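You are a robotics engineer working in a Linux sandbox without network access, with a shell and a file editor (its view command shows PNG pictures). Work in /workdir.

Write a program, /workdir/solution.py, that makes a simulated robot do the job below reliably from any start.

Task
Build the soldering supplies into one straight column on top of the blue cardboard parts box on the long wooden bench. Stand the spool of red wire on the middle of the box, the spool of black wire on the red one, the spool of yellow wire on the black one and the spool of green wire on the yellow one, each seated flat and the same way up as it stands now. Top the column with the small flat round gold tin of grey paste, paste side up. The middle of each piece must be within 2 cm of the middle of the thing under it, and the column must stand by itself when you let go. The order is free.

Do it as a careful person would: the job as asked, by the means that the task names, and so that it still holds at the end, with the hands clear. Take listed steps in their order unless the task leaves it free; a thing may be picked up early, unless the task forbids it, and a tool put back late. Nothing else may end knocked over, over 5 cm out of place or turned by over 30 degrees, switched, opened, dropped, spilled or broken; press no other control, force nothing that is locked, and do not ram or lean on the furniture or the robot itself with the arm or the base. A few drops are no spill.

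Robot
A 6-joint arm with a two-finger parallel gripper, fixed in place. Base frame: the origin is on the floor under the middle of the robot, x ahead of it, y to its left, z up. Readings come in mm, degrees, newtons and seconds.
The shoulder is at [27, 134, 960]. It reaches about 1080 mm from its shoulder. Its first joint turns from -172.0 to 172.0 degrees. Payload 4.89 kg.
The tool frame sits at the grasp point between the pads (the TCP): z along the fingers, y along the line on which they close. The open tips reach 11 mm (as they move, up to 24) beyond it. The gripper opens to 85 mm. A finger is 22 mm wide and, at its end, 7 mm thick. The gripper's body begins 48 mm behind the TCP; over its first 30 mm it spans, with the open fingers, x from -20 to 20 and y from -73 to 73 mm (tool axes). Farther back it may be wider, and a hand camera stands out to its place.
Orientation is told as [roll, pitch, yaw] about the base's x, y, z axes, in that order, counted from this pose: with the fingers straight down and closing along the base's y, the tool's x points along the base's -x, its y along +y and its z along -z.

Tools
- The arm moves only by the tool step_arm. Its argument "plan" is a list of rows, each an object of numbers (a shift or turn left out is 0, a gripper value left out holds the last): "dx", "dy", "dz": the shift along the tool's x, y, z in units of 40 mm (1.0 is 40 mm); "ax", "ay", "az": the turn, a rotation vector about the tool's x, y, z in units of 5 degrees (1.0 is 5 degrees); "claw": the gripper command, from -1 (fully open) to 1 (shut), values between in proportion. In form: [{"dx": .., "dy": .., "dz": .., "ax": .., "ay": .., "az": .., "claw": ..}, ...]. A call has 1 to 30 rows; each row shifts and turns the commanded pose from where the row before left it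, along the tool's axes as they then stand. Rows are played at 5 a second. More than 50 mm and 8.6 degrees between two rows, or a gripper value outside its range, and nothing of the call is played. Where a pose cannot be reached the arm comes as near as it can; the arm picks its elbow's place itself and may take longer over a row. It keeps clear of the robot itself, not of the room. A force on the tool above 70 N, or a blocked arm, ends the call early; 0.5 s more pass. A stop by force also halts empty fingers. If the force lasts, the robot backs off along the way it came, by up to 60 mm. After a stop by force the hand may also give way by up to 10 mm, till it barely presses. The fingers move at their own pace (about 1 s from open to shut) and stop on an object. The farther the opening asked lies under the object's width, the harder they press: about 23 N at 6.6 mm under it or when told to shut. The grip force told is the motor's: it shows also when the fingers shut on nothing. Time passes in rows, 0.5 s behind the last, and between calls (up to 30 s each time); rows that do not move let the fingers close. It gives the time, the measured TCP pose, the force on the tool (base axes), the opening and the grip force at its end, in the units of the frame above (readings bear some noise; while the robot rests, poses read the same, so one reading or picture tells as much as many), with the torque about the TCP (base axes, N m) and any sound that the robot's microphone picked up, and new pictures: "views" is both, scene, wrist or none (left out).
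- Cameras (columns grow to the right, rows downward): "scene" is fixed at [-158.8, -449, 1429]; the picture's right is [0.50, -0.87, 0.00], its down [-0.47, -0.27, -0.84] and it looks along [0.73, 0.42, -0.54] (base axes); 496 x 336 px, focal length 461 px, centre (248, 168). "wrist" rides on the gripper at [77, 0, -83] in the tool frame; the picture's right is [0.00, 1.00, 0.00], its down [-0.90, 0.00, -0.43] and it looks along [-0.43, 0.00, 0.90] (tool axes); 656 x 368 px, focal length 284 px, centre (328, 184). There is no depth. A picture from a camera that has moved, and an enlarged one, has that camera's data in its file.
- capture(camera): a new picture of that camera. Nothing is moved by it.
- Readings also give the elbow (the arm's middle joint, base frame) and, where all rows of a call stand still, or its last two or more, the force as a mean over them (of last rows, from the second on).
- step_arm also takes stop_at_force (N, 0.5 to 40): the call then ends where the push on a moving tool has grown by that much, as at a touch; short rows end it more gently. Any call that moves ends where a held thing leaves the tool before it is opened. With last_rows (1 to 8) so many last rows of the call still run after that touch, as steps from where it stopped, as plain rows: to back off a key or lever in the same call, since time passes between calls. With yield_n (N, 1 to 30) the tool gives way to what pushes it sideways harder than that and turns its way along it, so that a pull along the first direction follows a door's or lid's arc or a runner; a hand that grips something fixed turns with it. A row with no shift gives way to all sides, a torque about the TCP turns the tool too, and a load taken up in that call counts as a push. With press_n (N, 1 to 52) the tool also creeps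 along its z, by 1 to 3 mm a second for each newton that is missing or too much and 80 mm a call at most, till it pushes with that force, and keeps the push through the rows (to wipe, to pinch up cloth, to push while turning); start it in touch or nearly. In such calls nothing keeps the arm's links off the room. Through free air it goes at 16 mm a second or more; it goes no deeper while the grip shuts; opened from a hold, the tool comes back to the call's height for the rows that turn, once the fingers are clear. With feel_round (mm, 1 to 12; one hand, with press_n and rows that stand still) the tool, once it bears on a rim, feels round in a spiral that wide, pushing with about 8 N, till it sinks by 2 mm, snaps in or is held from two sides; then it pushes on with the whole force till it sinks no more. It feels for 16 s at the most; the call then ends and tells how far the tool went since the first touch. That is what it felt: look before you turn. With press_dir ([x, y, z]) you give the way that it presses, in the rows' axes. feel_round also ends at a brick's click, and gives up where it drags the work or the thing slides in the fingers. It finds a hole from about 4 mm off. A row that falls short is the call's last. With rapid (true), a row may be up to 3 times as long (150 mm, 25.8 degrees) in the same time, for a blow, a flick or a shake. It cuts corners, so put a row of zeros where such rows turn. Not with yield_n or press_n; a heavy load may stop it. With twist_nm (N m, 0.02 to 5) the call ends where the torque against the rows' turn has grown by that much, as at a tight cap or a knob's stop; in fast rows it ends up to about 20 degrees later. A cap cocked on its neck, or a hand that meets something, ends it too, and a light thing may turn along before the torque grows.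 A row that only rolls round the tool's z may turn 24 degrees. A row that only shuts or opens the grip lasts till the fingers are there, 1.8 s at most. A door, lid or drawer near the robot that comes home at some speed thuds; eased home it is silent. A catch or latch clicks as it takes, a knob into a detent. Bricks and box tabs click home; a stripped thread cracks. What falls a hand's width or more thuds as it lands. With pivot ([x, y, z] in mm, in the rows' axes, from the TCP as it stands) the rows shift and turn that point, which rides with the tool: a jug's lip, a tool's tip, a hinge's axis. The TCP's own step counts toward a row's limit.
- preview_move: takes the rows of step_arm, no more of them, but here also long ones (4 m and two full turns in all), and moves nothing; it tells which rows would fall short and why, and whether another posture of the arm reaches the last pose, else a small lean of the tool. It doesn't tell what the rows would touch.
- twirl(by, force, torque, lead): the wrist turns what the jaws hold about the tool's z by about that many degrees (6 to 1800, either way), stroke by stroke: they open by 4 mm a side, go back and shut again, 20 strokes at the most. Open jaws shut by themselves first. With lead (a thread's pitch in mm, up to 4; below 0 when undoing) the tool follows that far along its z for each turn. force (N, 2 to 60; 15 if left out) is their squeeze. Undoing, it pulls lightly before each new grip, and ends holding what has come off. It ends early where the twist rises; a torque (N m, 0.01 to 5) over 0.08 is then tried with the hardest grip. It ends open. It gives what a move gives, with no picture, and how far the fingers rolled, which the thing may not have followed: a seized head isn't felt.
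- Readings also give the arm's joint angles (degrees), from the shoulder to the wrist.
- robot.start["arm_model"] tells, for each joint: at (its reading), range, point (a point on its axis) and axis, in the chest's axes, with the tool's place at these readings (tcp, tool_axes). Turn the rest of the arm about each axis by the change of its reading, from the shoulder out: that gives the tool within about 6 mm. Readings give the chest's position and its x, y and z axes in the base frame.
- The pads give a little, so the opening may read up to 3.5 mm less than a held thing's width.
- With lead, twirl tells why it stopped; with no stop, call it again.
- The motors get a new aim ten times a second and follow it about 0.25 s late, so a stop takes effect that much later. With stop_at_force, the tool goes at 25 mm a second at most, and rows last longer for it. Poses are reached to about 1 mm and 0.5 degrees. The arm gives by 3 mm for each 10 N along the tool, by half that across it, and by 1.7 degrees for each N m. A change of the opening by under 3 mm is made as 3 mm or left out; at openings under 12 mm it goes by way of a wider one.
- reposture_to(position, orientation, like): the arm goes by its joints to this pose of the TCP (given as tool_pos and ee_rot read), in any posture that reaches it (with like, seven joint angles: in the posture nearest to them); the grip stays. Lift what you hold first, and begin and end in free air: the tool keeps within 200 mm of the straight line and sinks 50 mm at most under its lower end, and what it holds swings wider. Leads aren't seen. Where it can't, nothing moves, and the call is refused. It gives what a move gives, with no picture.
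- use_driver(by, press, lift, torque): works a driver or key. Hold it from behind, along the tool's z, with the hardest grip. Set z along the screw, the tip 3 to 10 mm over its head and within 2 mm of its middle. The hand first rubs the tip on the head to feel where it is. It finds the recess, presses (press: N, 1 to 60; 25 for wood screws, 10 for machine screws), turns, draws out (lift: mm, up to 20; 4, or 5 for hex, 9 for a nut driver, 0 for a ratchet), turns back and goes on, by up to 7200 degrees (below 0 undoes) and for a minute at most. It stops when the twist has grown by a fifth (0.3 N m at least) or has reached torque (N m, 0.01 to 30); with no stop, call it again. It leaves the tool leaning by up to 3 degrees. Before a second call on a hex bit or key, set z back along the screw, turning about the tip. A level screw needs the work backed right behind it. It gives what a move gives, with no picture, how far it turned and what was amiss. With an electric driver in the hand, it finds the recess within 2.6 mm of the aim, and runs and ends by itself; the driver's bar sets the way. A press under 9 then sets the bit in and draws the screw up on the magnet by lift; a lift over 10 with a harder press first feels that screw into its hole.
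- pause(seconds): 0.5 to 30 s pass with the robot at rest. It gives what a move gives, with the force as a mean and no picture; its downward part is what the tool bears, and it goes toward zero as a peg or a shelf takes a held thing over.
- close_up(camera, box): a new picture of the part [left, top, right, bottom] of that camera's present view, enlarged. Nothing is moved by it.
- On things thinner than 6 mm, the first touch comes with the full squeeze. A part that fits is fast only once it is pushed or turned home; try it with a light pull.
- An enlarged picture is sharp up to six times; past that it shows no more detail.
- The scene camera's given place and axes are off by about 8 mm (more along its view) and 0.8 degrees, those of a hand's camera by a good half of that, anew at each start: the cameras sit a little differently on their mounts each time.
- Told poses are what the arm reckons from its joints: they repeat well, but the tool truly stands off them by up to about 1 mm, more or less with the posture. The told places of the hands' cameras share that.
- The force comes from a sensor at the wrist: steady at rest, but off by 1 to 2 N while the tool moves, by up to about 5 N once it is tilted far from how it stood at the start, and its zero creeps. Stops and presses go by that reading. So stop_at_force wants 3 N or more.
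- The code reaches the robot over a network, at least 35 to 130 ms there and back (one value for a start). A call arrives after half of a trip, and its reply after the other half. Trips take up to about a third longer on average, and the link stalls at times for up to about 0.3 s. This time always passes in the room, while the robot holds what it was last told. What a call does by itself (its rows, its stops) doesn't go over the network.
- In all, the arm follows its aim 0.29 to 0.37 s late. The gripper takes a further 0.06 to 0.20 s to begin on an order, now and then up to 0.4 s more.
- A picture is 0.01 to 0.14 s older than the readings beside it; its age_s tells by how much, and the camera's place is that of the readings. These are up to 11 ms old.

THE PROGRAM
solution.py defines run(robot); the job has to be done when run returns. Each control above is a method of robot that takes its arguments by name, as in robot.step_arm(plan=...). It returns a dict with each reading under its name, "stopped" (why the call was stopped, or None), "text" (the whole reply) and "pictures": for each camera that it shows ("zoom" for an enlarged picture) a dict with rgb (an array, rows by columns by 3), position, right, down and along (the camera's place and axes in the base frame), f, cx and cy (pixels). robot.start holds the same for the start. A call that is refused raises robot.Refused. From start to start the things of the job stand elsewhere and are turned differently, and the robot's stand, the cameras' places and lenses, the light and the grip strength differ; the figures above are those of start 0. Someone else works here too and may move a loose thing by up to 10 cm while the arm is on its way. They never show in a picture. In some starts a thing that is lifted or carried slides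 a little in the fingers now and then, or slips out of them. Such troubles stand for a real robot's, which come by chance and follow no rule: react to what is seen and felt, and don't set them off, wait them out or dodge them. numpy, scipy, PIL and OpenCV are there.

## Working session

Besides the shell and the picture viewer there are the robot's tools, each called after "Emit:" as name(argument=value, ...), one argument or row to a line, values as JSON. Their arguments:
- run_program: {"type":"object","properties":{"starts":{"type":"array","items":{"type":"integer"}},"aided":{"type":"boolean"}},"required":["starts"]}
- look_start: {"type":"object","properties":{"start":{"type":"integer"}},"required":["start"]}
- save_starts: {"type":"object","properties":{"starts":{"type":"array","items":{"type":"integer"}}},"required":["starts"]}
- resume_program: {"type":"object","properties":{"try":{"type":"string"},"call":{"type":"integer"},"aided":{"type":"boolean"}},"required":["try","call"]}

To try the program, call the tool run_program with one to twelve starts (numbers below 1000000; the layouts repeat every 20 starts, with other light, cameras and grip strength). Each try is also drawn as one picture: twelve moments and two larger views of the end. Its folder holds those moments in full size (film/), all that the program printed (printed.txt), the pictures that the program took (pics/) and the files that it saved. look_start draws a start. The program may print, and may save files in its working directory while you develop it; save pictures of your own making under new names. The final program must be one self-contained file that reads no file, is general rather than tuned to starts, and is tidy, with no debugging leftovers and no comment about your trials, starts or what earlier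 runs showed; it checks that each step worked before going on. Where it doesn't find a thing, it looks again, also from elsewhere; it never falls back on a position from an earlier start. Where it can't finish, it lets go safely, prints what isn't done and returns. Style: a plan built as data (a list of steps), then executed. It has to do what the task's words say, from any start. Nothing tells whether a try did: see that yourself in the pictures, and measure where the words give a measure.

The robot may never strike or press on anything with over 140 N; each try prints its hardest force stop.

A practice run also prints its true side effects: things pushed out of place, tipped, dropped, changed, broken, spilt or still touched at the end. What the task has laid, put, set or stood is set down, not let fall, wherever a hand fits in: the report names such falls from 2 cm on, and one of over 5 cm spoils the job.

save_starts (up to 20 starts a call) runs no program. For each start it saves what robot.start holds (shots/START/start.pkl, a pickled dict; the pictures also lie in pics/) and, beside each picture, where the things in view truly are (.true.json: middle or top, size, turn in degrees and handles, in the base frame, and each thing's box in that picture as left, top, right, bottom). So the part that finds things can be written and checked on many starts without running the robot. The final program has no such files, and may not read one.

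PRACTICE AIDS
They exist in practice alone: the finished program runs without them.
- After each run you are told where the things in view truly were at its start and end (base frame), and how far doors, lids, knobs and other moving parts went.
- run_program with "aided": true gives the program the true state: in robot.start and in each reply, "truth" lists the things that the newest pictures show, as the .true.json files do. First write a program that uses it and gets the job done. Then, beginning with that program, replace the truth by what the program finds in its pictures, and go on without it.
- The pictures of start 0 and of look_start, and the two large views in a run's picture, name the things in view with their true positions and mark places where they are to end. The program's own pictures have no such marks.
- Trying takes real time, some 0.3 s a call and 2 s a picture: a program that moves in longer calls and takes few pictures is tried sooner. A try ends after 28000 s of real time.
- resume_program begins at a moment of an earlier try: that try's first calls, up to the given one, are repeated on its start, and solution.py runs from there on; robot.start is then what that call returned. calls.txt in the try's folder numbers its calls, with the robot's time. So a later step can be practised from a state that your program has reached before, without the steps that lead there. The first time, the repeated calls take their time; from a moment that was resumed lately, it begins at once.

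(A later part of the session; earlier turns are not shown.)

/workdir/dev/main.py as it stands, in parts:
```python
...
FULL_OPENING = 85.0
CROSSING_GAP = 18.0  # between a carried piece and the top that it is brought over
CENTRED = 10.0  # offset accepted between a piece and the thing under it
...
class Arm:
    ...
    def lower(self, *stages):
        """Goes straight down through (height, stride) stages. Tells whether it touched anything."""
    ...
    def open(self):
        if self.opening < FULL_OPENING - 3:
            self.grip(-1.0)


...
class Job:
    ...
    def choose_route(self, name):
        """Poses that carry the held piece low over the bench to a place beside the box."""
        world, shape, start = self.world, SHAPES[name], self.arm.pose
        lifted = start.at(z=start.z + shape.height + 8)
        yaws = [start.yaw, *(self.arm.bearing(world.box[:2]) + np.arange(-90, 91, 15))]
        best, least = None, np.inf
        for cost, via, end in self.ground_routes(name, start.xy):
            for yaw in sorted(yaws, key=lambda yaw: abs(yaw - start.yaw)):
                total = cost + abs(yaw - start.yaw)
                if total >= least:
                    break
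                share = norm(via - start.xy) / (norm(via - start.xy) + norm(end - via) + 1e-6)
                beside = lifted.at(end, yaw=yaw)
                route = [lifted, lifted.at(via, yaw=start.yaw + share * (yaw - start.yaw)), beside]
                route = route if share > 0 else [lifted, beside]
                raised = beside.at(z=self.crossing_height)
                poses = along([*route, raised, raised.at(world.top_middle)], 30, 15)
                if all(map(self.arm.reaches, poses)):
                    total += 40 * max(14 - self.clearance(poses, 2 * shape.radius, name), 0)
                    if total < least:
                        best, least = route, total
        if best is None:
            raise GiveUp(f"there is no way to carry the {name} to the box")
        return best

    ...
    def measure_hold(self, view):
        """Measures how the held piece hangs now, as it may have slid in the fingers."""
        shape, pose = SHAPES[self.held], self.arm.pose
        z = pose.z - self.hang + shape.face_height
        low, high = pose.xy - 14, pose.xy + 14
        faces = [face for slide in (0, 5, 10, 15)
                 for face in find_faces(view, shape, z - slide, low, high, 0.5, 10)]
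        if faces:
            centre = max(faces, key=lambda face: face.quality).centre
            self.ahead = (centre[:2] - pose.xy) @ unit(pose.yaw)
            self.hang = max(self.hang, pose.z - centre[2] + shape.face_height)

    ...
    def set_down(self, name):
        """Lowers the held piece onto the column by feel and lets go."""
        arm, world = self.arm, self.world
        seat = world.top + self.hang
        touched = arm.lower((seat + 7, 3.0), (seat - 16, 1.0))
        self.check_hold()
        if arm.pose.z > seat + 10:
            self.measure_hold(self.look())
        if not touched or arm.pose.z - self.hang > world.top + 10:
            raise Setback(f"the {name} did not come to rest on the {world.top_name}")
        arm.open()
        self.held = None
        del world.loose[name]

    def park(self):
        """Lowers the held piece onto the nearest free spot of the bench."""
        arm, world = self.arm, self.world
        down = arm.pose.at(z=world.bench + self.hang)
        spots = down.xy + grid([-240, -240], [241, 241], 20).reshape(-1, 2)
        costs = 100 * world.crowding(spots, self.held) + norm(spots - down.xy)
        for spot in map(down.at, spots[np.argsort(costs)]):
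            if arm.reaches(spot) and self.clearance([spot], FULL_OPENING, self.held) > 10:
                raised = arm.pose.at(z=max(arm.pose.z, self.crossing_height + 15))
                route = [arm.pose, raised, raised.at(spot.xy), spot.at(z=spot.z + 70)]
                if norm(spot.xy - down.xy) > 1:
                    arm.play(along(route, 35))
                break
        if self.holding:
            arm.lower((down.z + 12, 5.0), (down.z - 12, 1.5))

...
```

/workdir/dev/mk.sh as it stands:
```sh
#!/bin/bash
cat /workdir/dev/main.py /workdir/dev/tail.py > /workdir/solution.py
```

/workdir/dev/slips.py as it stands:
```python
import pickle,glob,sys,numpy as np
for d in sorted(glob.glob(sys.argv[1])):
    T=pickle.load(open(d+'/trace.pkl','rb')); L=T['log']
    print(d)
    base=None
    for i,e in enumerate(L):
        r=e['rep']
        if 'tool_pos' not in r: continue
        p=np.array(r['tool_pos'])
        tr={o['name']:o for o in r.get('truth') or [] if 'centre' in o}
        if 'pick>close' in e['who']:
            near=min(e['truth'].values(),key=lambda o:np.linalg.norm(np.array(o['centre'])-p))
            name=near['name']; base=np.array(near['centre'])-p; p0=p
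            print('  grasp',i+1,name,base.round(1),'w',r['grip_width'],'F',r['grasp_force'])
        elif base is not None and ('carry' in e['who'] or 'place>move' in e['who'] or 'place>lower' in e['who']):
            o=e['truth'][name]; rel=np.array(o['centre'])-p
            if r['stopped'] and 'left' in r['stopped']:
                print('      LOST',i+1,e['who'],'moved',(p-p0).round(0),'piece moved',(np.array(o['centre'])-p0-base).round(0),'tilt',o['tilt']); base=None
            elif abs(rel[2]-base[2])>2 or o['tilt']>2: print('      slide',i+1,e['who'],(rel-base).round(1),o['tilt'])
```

Emit:
run_program(
  starts=[20,21,23,24,26,28,39],
  aided=true,
)

```text
start 20: the program ran to its end; ended at 151 s after 93 calls; force stops 0; side effects: none; picture: runs/008_start20/film.png
truly, at the start (base frame, mm): red wire spool middle [523.0, 63.0, 800.0], turned 126.0 degrees; capacitors box middle [581.0, -128.0, 810.0], turned -102.0 degrees; black wire spool middle [507.0, -289.0, 800.0], turned 115.0 degrees; yellow wire spool middle [655.0, 298.0, 800.0], turned -68.0 degrees; green wire spool middle [563.0, -395.0, 800.0], turned 17.0 degrees; tin of solder paste middle [659.0, -366.0, 786.0], turned -47.0 degrees; gold jack adapter middle [782.0, 131.0, 790.0], turned -90.0 degrees; demo cassette middle [780.0, -15.0, 789.0], turned -90.0 degrees; silver jack adapter middle [782.0, 155.0, 790.0], turned -90.0 degrees; gold jack adapter middle [782.0, 179.0, 790.0], turned -90.0 degrees; silver jack adapter middle [782.0, 201.0, 790.0], turned -90.0 degrees; teal adapter tray middle [780.0, 190.0, 790.0], turned -90.0 degrees; orange tape tray middle [780.0, -80.0, 788.0], turned -90.0 degrees; gold jack adapter middle [782.0, 227.0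, 790.0], turned -90.0 degrees; silver jack adapter middle [782.0, 251.0, 790.0], turned -90.0 degrees; blank cassette middle [780.0, -145.0, 789.0], turned -90.0 degrees
truly, at the end (base frame, mm): red wire spool middle [582.0, -128.0, 860.0], turned 144.0 degrees; capacitors box middle [581.0, -128.0, 810.0], turned -102.0 degrees; black wire spool middle [581.0, -129.0, 900.0], turned 120.0 degrees; yellow wire spool middle [580.0, -129.0, 940.0], turned -47.0 degrees; green wire spool middle [582.0, -129.0, 980.0], turned 31.0 degrees; tin of solder paste middle [581.0, -129.0, 1006.0], turned 1.0 degrees; blank cassette middle [780.0, -145.0, 789.0], turned -90.0 degrees
truly, parts that move: rack mains switch slides from 0 (shut) to 12 (open) mm: 0 at the start, 0 to 0 on the way, 0 at the end; monitor amplifier power switch slides from 0 (shut) to 12 (open) mm: 0 at the start, 0 to 0 on the way, 0 at the end; master fader slides from 0 (shut) to 60 (open) mm: 0 at the start, 0 to 0 on the way, 0 at the end; turntable pitch fader slides from 0 (shut) to 50 (open) mm: 25 at the start, 25 to 25 on the way, 25 at the end; tape recorder record key slides from 0 (shut) to 2 (open) mm: -0 at the start, -0 to -0 on the way, -0 at the end; tape recorder play key slides from 0 (shut) to 2 (open) mm: -0 at the start, -0 to -0 on the way, -0 at the end; tape recorder rewind key slides from 0 (shut) to 2 (open) mm: -0 at the start, -0 to -0 on the way, -0 at the end; disc tray slides from 0 (shut) to 145 (open) mm: 0 at the start, 0 to 0 on the way, 0 at the end
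The red spool stands on the box.
The black spool stands on the red spool.
The yellow spool stands on the black spool.
The green spool stands on the yellow spool.
The tin stands on the green spool.
The column is built and checked.

start 21: the program ran to its end; ended at 156 s after 93 calls; force stops 0; side effects: none; picture: runs/008_start21/film.png
truly, at the start (base frame, mm): red wire spool middle [663.0, 185.0, 800.0], turned 0.0 degrees; capacitors box middle [685.0, 13.0, 810.0], turned 89.0 degrees; black wire spool middle [654.0, -432.0, 800.0], turned -31.0 degrees; yellow wire spool middle [552.0, 309.0, 800.0], turned 41.0 degrees; green wire spool middle [516.0, -287.0, 800.0], turned -79.0 degrees; tin of solder paste middle [552.0, -438.0, 786.0], turned -95.0 degrees
truly, at the end (base frame, mm): red wire spool middle [687.0, 13.0, 860.0], turned -26.0 degrees; capacitors box middle [685.0, 13.0, 810.0], turned 89.0 degrees; black wire spool middle [686.0, 11.0, 900.0], turned -19.0 degrees; yellow wire spool middle [687.0, 13.0, 940.0], turned 70.0 degrees; green wire spool middle [686.0, 12.0, 980.0], turned -61.0 degrees; tin of solder paste middle [686.0, 11.0, 1006.0], turned -32.0 degrees; blank cassette middle [830.0, -95.0, 789.0], turned -90.0 degrees; orange tape tray middle [830.0, -30.0, 788.0], turned -90.0 degrees; demo cassette middle [830.0, 35.0, 789.0], turned -90.0 degrees; rehearsal cassette middle [850.0, -250.0, 785.0], turned -82.0 degrees
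truly, parts that move: disc tray slides from 0 (shut) to 145 (open) mm: 0 at the start, 0 to 0 on the way, 0 at the end; tape recorder stop key slides from 0 (shut) to 2 (open) mm: -0 at the start, -0 to -0 on the way, -0 at the end; tape recorder forward key slides from 0 (shut) to 2 (open) mm: -0 at the start, -0 to -0 on the way, -0 at the end; tape recorder rewind key slides from 0 (shut) to 2 (open) mm: -0 at the start, -0 to -0 on the way, -0 at the end; tape recorder record key slides from 0 (shut) to 2 (open) mm: -0 at the start, -0 to -0 on the way, -0 at the end; tape recorder play key slides from 0 (shut) to 2 (open) mm: -0 at the start, -0 to -0 on the way, -0 at the end; master fader slides from 0 (shut) to 60 (open) mm: 0 at the start, 0 to 0 on the way, 0 at the end
The red spool stands on the box.
The black spool stands on the red spool.
The yellow spool stands on the black spool.
The green spool stands on the yellow spool.
The tin stands on the green spool.
The column is built and checked.

start 23: the program ran to its end; ended at 164 s after 93 calls; force stops 0; side effects: none; picture: runs/008_start23/film.png
truly, at the start (base frame, mm): red wire spool middle [733.0, 253.0, 800.0], turned 3.0 degrees; capacitors box middle [682.0, -24.0, 810.0], turned -174.0 degrees; black wire spool middle [700.0, -404.0, 800.0], turned 104.0 degrees; yellow wire spool middle [528.0, 362.0, 800.0], turned -128.0 degrees; green wire spool middle [710.0, -161.0, 800.0], turned -179.0 degrees; tin of solder paste middle [682.0, -504.0, 786.0], turned 147.0 degrees; demo cassette middle [830.0, -15.0, 789.0], turned -90.0 degrees; orange tape tray middle [830.0, -80.0, 788.0], turned -90.0 degrees; blank cassette middle [830.0, -145.0, 789.0], turned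 -90.0 degrees; gold jack adapter middle [832.0, 131.0, 790.0], turned -90.0 degrees; silver jack adapter middle [832.0, 155.0, 790.0], turned -90.0 degrees; gold jack adapter middle [832.0, 179.0, 790.0], turned -90.0 degrees; silver jack adapter middle [832.0, 201.0, 790.0], turned -90.0 degrees; teal adapter tray middle [830.0, 190.0, 790.0], turned -90.0 degrees; gold jack adapter middle [832.0, 227.0, 790.0], turned -90.0 degrees; silver jack adapter middle [832.0, 251.0, 790.0], turned -90.0 degrees
truly, at the end (base frame, mm): red wire spool middle [683.0, -23.0, 860.0], turned -14.0 degrees; capacitors box middle [682.0, -24.0, 810.0], turned -174.0 degrees; black wire spool middle [683.0, -24.0, 900.0], turned 104.0 degrees; yellow wire spool middle [684.0, -22.0, 940.0], turned -143.0 degrees; green wire spool middle [684.0, -23.0, 980.0], turned -179.0 degrees; tin of solder paste middle [683.0, -25.0, 1006.0], turned -142.0 degrees; blank cassette middle [830.0, -145.0, 789.0], turned -90.0 degrees; orange tape tray middle [830.0, -80.0, 788.0], turned -90.0 degrees; demo cassette middle [830.0, -15.0, 789.0], turned -90.0 degrees; gold jack adapter middle [832.0, 131.0, 790.0], turned -90.0 degrees; rehearsal cassette middle [850.0, -300.0, 785.0], turned -82.0 degrees
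truly, parts that move: turntable pitch fader slides from 0 (shut) to 50 (open) mm: 25 at the start, 25 to 25 on the way, 25 at the end; phono fader slides from 0 (shut) to 60 (open) mm: 0 at the start, 0 to 0 on the way, 0 at the end; rack mains switch slides from 0 (shut) to 12 (open) mm: 0 at the start, 0 to 0 on the way, 0 at the end; tape recorder record key slides from 0 (shut) to 2 (open) mm: -0 at the start, -0 to -0 on the way, -0 at the end; master fader slides from 0 (shut) to 60 (open) mm: 0 at the start, 0 to 0 on the way, 0 at the end; tone fader slides from 0 (shut) to 60 (open) mm: 0 at the start, 0 to 0 on the way, 0 at the end
The red spool stands on the box.
The black spool stands on the red spool.
The yellow spool stands on the black spool.
The green spool stands on the yellow spool.
The tin stands on the green spool.
The column is built and checked.

start 24: the program ran to its end; ended at 219 s after 140 calls; force stops 0; side effects: none; picture: runs/008_start24/film.png
truly, at the start (base frame, mm): red wire spool middle [648.0, 43.0, 800.0], turned 12.0 degrees; capacitors box middle [504.0, -49.0, 810.0], turned -97.0 degrees; black wire spool middle [591.0, -181.0, 800.0], turned 14.0 degrees; yellow wire spool middle [667.0, 197.0, 800.0], turned 20.0 degrees; green wire spool middle [631.0, -320.0, 800.0], turned -78.0 degrees; tin of solder paste middle [581.0, -485.0, 786.0], turned -124.0 degrees
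truly, at the end (base frame, mm): red wire spool middle [506.0, -49.0, 860.0], turned 13.0 degrees; capacitors box middle [504.0, -48.0, 810.0], turned -97.0 degrees; black wire spool middle [508.0, -50.0, 900.0], turned 14.0 degrees; yellow wire spool middle [507.0, -49.0, 940.0], turned 50.0 degrees; green wire spool middle [504.0, -50.0, 980.0], turned -65.0 degrees; tin of solder paste middle [505.0, -49.0, 1006.0], turned -68.0 degrees
truly, parts that move: rack mains switch slides from 0 (shut) to 12 (open) mm: 0 at the start, 0 to 0 on the way, 0 at the end; monitor amplifier power switch slides from 0 (shut) to 12 (open) mm: 0 at the start, 0 to 0 on the way, 0 at the end; tape recorder record key slides from 0 (shut) to 2 (open) mm: -0 at the start, -0 to -0 on the way, -0 at the end; tape recorder play key slides from 0 (shut) to 2 (open) mm: -0 at the start, -0 to -0 on the way, -0 at the end; master fader slides from 0 (shut) to 60 (open) mm: 0 at the start, 0 to 0 on the way, 0 at the end; turntable pitch fader slides from 0 (shut) to 50 (open) mm: 25 at the start, 25 to 25 on the way, 25 at the end; tape recorder stop key slides from 0 (shut) to 2 (open) mm: -0 at the start, -0 to -0 on the way, -0 at the end
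The red spool stands on the box.
The black spool stands on the red spool.
Setback: a move was stopped in row 7: the held thing left the tool; the commanded pose is now the measured one.
The yellow spool stands on the black spool.
Setback: a move was stopped in row 9: the held thing left the tool; the commanded pose is now the measured one.
Setback: a move was stopped in row 7: the held thing left the tool; the commanded pose is now the measured one.
The green spool stands on the yellow spool.
The tin stands on the green spool.
The column is built and checked.

start 26: the program ran to its end; ended at 153 s after 93 calls; force stops 0; side effects: none; picture: runs/008_start26/film.png
truly, at the start (base frame, mm): red wire spool middle [480.0, 107.0, 800.0], turned 66.0 degrees; capacitors box middle [625.0, -134.0, 810.0], turned -175.0 degrees; black wire spool middle [494.0, -402.0, 800.0], turned 14.0 degrees; yellow wire spool middle [521.0, 21.0, 800.0], turned 95.0 degrees; green wire spool middle [557.0, -528.0, 800.0], turned -9.0 degrees; tin of solder paste middle [498.0, -642.0, 786.0], turned 179.0 degrees; blank cassette middle [780.0, -145.0, 789.0], turned -90.0 degrees; orange tape tray middle [780.0, -80.0, 788.0], turned -90.0 degrees; demo cassette middle [780.0, -15.0, 789.0], turned -90.0 degrees; rehearsal cassette middle [800.0, -300.0, 785.0], turned -82.0 degrees; gold jack adapter middle [782.0, 131.0, 790.0], turned -90.0 degrees; tape recorder record key middle [965.0, -165.0, 828.0], slid to -0.0 (shut 0.0, open 2.0); tape recorder play key middle [965.0, -205.0, 828.0], slid to -0.0 (shut 0.0, open 2.0); tape recorder rewind key middle [965.0, -245.0, 828.0], slid to -0.0 (shut 0.0, open 2.0); silver jack adapter middle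 [782.0, 155.0, 790.0], turned -90.0 degrees; tape recorder forward key middle [965.0, -285.0, 828.0], slid to -0.0 (shut 0.0, open 2.0)
truly, at the end (base frame, mm): red wire spool middle [626.0, -134.0, 860.0], turned 66.0 degrees; capacitors box middle [625.0, -134.0, 810.0], turned -175.0 degrees; black wire spool middle [626.0, -133.0, 900.0], turned 14.0 degrees; yellow wire spool middle [626.0, -133.0, 940.0], turned 95.0 degrees; green wire spool middle [627.0, -132.0, 980.0], turned 20.0 degrees; tin of solder paste middle [624.0, -132.0, 1006.0], turned 178.0 degrees; blank cassette middle [780.0, -145.0, 789.0], turned -90.0 degrees; orange tape tray middle [780.0, -80.0, 788.0], turned -90.0 degrees; rehearsal cassette middle [800.0, -300.0, 785.0], turned -82.0 degrees; demo cassette middle [780.0, -15.0, 789.0], turned -90.0 degrees
truly, parts that move: tape recorder record key slides from 0 (shut) to 2 (open) mm: -0 at the start, -0 to -0 on the way, -0 at the end; tape recorder play key slides from 0 (shut) to 2 (open) mm: -0 at the start, -0 to -0 on the way, -0 at the end; tape recorder rewind key slides from 0 (shut) to 2 (open) mm: -0 at the start, -0 to -0 on the way, -0 at the end; tape recorder forward key slides from 0 (shut) to 2 (open) mm: -0 at the start, -0 to -0 on the way, -0 at the end; monitor amplifier power switch slides from 0 (shut) to 12 (open) mm: 0 at the start, 0 to 0 on the way, 0 at the end; tape recorder stop key slides from 0 (shut) to 2 (open) mm: -0 at the start, -0 to -0 on the way, -0 at the end; disc recorder play key slides from 0 (shut) to 2 (open) mm: -0 at the start, -0 to -0 on the way, -0 at the end; disc recorder next key slides from 0 (shut) to 2 (open) mm: -0 at the start, -0 to -0 on the way, -0 at the end
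The red spool stands on the box.
The black spool stands on the red spool.
The yellow spool stands on the black spool.
The green spool stands on the yellow spool.
The tin stands on the green spool.
The column is built and checked.

start 28: the program ran to its end; ended at 209 s after 129 calls; force stops 0; side effects: none; picture: runs/008_start28/film.png
truly, at the start (base frame, mm): red wire spool middle [493.0, 86.0, 800.0], turned -84.0 degrees; capacitors box middle [578.0, -84.0, 810.0], turned -6.0 degrees; black wire spool middle [604.0, -356.0, 800.0], turned 142.0 degrees; yellow wire spool middle [555.0, 262.0, 800.0], turned 144.0 degrees; green wire spool middle [496.0, -289.0, 800.0], turned -137.0 degrees; tin of solder paste middle [461.0, -461.0, 786.0], turned 87.0 degrees; silver jack adapter middle [782.0, 105.0, 790.0], turned -90.0 degrees; gold jack adapter middle [782.0, 81.0, 790.0], turned -90.0 degrees; gold jack adapter middle [782.0, 129.0, 790.0], turned -90.0 degrees; silver jack adapter middle [782.0, 151.0, 790.0], turned -90.0 degrees; gold jack adapter middle [782.0, 177.0, 790.0], turned -90.0 degrees; teal adapter tray middle [780.0, 140.0, 790.0], turned -90.0 degrees; silver jack adapter middle [782.0, 201.0, 790.0], turned -90.0 degrees; demo cassette middle [780.0, -65.0, 789.0], turned -90.0 degrees; orange tape tray middle [780.0, -130.0, 788.0], turned -90.0 degrees
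truly, at the end (base frame, mm): red wire spool middle [579.0, -83.0, 860.0], turned -63.0 degrees; capacitors box middle [578.0, -84.0, 810.0], turned -6.0 degrees; black wire spool middle [581.0, -84.0, 900.0], turned 177.0 degrees; yellow wire spool middle [580.0, -84.0, 940.0], turned 167.0 degrees; green wire spool middle [581.0, -84.0, 980.0], turned -113.0 degrees; tin of solder paste middle [580.0, -85.0, 1006.0], turned 135.0 degrees; blank cassette middle [780.0, -195.0, 789.0], turned -90.0 degrees; orange tape tray middle [780.0, -130.0, 788.0], turned -90.0 degrees; demo cassette middle [780.0, -65.0, 789.0], turned -90.0 degrees
truly, parts that move: tape recorder stop key slides from 0 (shut) to 2 (open) mm: -0 at the start, -0 to -0 on the way, -0 at the end; tape recorder forward key slides from 0 (shut) to 2 (open) mm: -0 at the start, -0 to -0 on the way, -0 at the end; tape recorder rewind key slides from 0 (shut) to 2 (open) mm: -0 at the start, -0 to -0 on the way, -0 at the end; tape recorder play key slides from 0 (shut) to 2 (open) mm: -0 at the start, -0 to -0 on the way, -0 at the end; tape recorder record key slides from 0 (shut) to 2 (open) mm: -0 at the start, -0 to -0 on the way, -0 at the end; turntable pitch fader slides from 0 (shut) to 50 (open) mm: 25 at the start, 25 to 25 on the way, 25 at the end
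The red spool stands on the box.
Setback: a move was stopped in row 8: the held thing left the tool; the commanded pose is now the measured one.
The black spool stands on the red spool.
The yellow spool stands on the black spool.
The green spool stands on the yellow spool.
Setback: the tin is not between the fingers.
Setback: a move was stopped in row 4: the held thing left the tool; the commanded pose is now the measured one.
The tin stands on the green spool.
The column is built and checked.

start 39: the program ran to its end; ended at 151 s after 93 calls; force stops 0; side effects: none; picture: runs/008_start39/film.png
truly, at the start (base frame, mm): red wire spool middle [665.0, 82.0, 800.0], turned 15.0 degrees; capacitors box middle [553.0, -127.0, 810.0], turned 170.0 degrees; black wire spool middle [659.0, -476.0, 800.0], turned -57.0 degrees; yellow wire spool middle [649.0, 278.0, 800.0], turned -78.0 degrees; green wire spool middle [600.0, -286.0, 800.0], turned 131.0 degrees; tin of solder paste middle [467.0, -378.0, 786.0], turned 117.0 degrees; gold jack adapter middle [782.0, 131.0, 790.0], turned -90.0 degrees; demo cassette middle [780.0, -15.0, 789.0], turned -90.0 degrees; silver jack adapter middle [782.0, 155.0, 790.0], turned -90.0 degrees; gold jack adapter middle [782.0, 179.0, 790.0], turned -90.0 degrees; silver jack adapter middle [782.0, 201.0, 790.0], turned -90.0 degrees; teal adapter tray middle [780.0, 190.0, 790.0], turned -90.0 degrees; orange tape tray middle [780.0, -80.0, 788.0], turned -90.0 degrees; gold jack adapter middle [782.0, 227.0, 790.0], turned -90.0 degrees; silver jack adapter middle [782.0, 251.0, 790.0], turned -90.0 degrees; blank cassette middle [780.0, -145.0, 789.0], turned -90.0 degrees
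truly, at the end (base frame, mm): red wire spool middle [553.0, -127.0, 860.0], turned 33.0 degrees; capacitors box middle [553.0, -127.0, 810.0], turned 171.0 degrees; black wire spool middle [553.0, -128.0, 900.0], turned -56.0 degrees; yellow wire spool middle [554.0, -128.0, 940.0], turned -58.0 degrees; green wire spool middle [554.0, -128.0, 980.0], turned 131.0 degrees; tin of solder paste middle [554.0, -130.0, 1006.0], turned -180.0 degrees
truly, parts that move: rack mains switch slides from 0 (shut) to 12 (open) mm: 0 at the start, 0 to 0 on the way, 0 at the end; monitor amplifier power switch slides from 0 (shut) to 12 (open) mm: 0 at the start, 0 to 0 on the way, 0 at the end; tape recorder record key slides from 0 (shut) to 2 (open) mm: -0 at the start, -0 to -0 on the way, -0 at the end; disc tray slides from 0 (shut) to 145 (open) mm: 0 at the start, 0 to 0 on the way, 0 at the end; tape recorder stop key slides from 0 (shut) to 2 (open) mm: -0 at the start, -0 to -0 on the way, -0 at the end; tape recorder forward key slides from 0 (shut) to 2 (open) mm: -0 at the start, -0 to -0 on the way, -0 at the end; tape recorder rewind key slides from 0 (shut) to 2 (open) mm: -0 at the start, -0 to -0 on the way, -0 at the end; tape recorder play key slides from 0 (shut) to 2 (open) mm: -0 at the start, -0 to -0 on the way, -0 at the end
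The red spool stands on the box.
The black spool stands on the red spool.
The yellow spool stands on the black spool.
The green spool stands on the yellow spool.
The tin stands on the green spool.
The column is built and checked.
```

```bash
cd /workdir && python3 dev/slips.py 'runs/008_*' | grep -v grasp; for d in runs/008_*; do echo $d $(tail -1 $d/moves.txt); done; grep -n 'carry>move' runs/008_start24/moves.txt | cut -c1-150
```

```text
runs/008_start20
      slide 51 stack>carry>move [-0.1 -1.1 -3.6] 0
      slide 53 stack>carry>move [-0.1 -0.  -8.7] 1
runs/008_start21
runs/008_start23
runs/008_start24
      LOST 51 stack>carry>move moved [-89. -98.  49.] piece moved [-29. -34.   0.] tilt 0
      LOST 77 stack>carry>move moved [-105.  149.   49.] piece moved [-85. 126.   0.] tilt 0
      LOST 96 stack>carry>move moved [-37. 132. 198.] piece moved [-10.  39.   0.] tilt 0
      slide 115 stack>carry>move [  0.4   0.1 -14.7] 1
runs/008_start26
runs/008_start28
      LOST 36 stack>carry>move moved [-26. 144.  47.] piece moved [-10.  56.   0.] tilt 0
      LOST 106 stack>carry>move moved [ 5. 85. 21.] piece moved [ 0.  4. -1.] tilt 0
runs/008_start39
runs/008_start20 bench 780.6 mount [ 0.41 0.73 7.9 0.23 -0.02 -0.03]
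runs/008_start21 bench 782.0 mount [-2.87 3.85 -1.97 0.17 -0.11 -0.14]
runs/008_start23 bench 780.6 mount [ 6.2 1.11 3.82 0.18 0.27 -0.05]
runs/008_start24 bench 781.3 mount [ -0.29 0.19 -10.43 0.18 -0.07 -0.24]
runs/008_start26 bench 780.2 mount [-3.11 -3.05 1.37 -0.19 0.12 -0.53]
runs/008_start28 bench 781.4 mount [-0.66 2.72 9.15 -0.2 -0.24 0.03]
runs/008_start39 bench 779.7 mount [0.37 3.87 1.79 0.23 0.67 0.08]
22:21 stack>carry>move 6 38.2 [636.0, -26.1, 852.4] [0.1, 0.1, 4.4] [-0.1, 0.0, -0.9] 59.2  
25:23 stack>carry>move 5 40.0 [506.0, -48.9, 882.3] [0.1, 0.1, 4.4] [0.2, 0.0, -0.9] 59.2  
40:36 stack>carry>move 5 60.3 [525.6, -171.3, 852.3] [0.3, 0.2, -28.9] [0.0, 0.0, -0.8] 59.2  
43:38 stack>carry>move 6 62.3 [503.9, -49.3, 922.6] [-0.1, 0.2, -28.9] [-0.3, -0.3, -0.7] 59.2  
59:51 stack>carry>move 9 82.7 [579.5, 99.7, 853.0] [0.4, -0.3, 17.1] [0.1, 0.2, 0.2] 2.8 stopped in row 7: the held thing left the tool; th 
71:62 stack>carry>move 7 99.2 [546.0, 66.0, 852.1] [-0.1, 0.2, 23.6] [0.0, 0.0, -0.8] 60.0  
74:64 stack>carry>move 7 101.4 [508.9, -49.3, 962.1] [-0.1, 0.2, 23.6] [0.0, 0.1, -0.7] 60.0  
89:77 stack>carry>move 9 122.5 [526.5, -170.9, 854.5] [0.0, -0.1, 8.4] [-0.3, -0.4, 0.2] 33.2 stopped in row 9: the held thing left the tool; th 
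107:94 stack>carry>move 4 147.4 [526.3, -170.9, 853.8] [0.2, -0.1, 48.5] [0.0, -0.6, -0.9] 59.2  
110:96 stack>carry>move 8 149.5 [510.1, -61.5, 1004.8] [0.1, 0.3, 48.5] [0.2, -0.5, 0.0] 12.4 stopped in row 7: the held thing left the tool; th ['hea
128:113 stack>carry>move 4 175.0 [525.9, -170.6, 853.9] [0.1, -6.0, 81.9] [-0.2, 0.2, -0.7] 59.2  
131:115 stack>carry>move 8 177.4 [506.3, -44.1, 1003.7] [0.0, -6.1, 81.9] [-0.3, -0.4, -0.8] 59.6  
147:128 stack>carry>move 12 200.0 [503.2, -163.8, 824.0] [0.1, 0.1, 53.3] [0.0, -0.8, -0.4] 46.0  
150:130 stack>carry>move 9 202.6 [503.0, -49.6, 1043.1] [0.1, 0.0, 53.3] [-0.2, -0.5, -0.5] 46.0  
```

View /workdir/runs/008_start24/film.png

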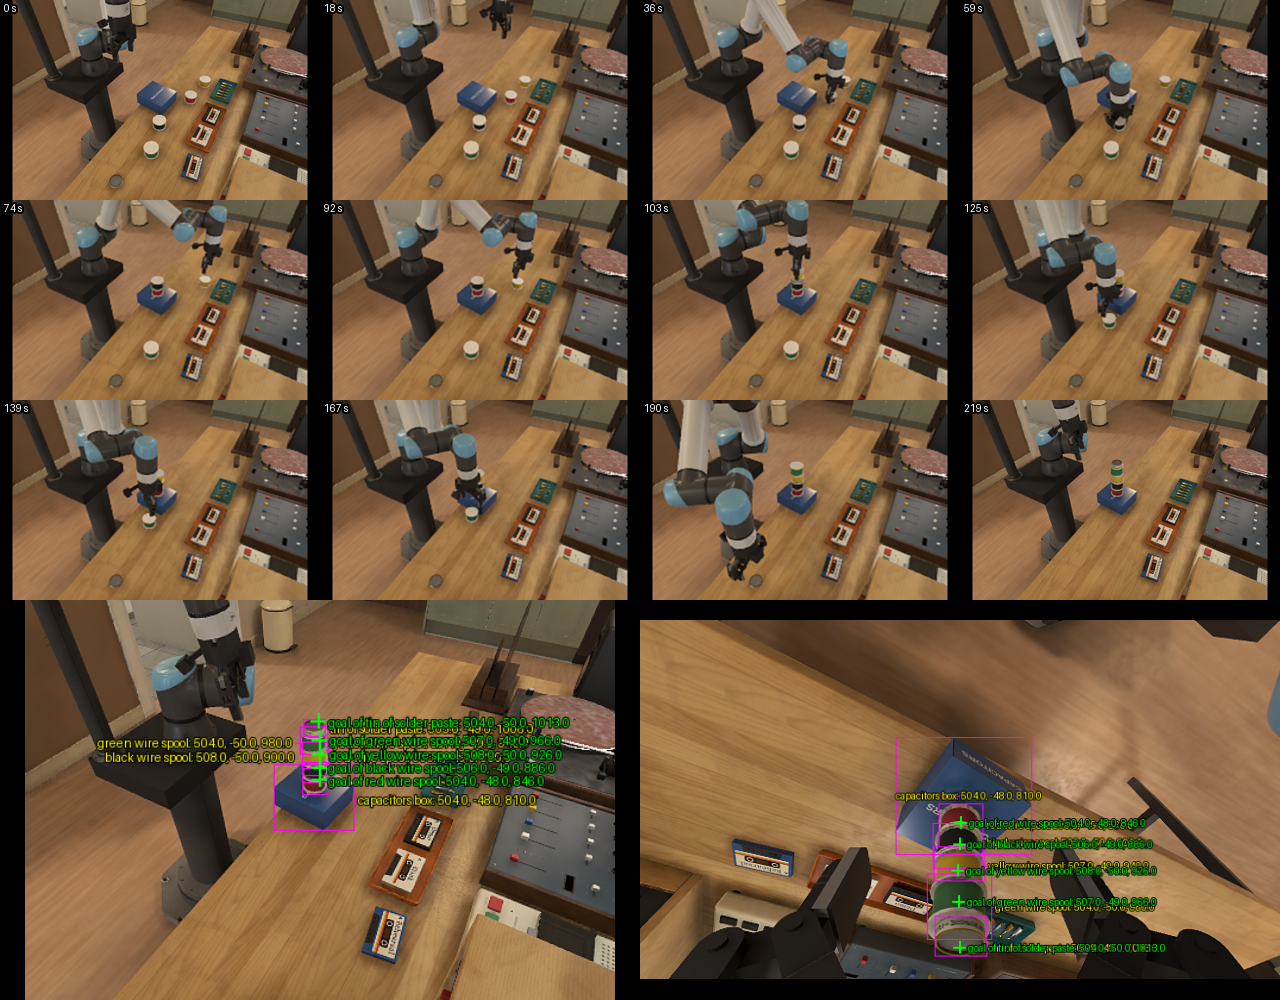

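```bash
cd /workdir && python3 - <<'EOF'
s=open('dev/main.py').read()
def rep(a,b,n=1):
    global s
    assert s.count(a)==n,(s.count(a),a)
    s=s.replace(a,b)
rep('CROSSING_GAP = 18.0  # between a carried piece and the top that it is brought over',
    'CROSSING_GAP = 32.0  # under a piece brought over the column, in case it slides in the fingers')
rep('for slide in (0, 5, 10, 15)','for slide in np.arange(0, shape.height - shape.tip_gap, 5)')
rep('arm.lower((seat + 7, 3.0), (seat - 16, 1.0))','arm.lower((seat + 7, 4.0), (seat - 16, 1.1))')
rep('self.crossing_height + 15','self.crossing_height')
open('dev/main.py','w').write(s)
EOF
awk 'length>100{print FILENAME":"FNR": "length": "$0}' dev/main.py; dev/mk.sh
```

```text
(no output)
```

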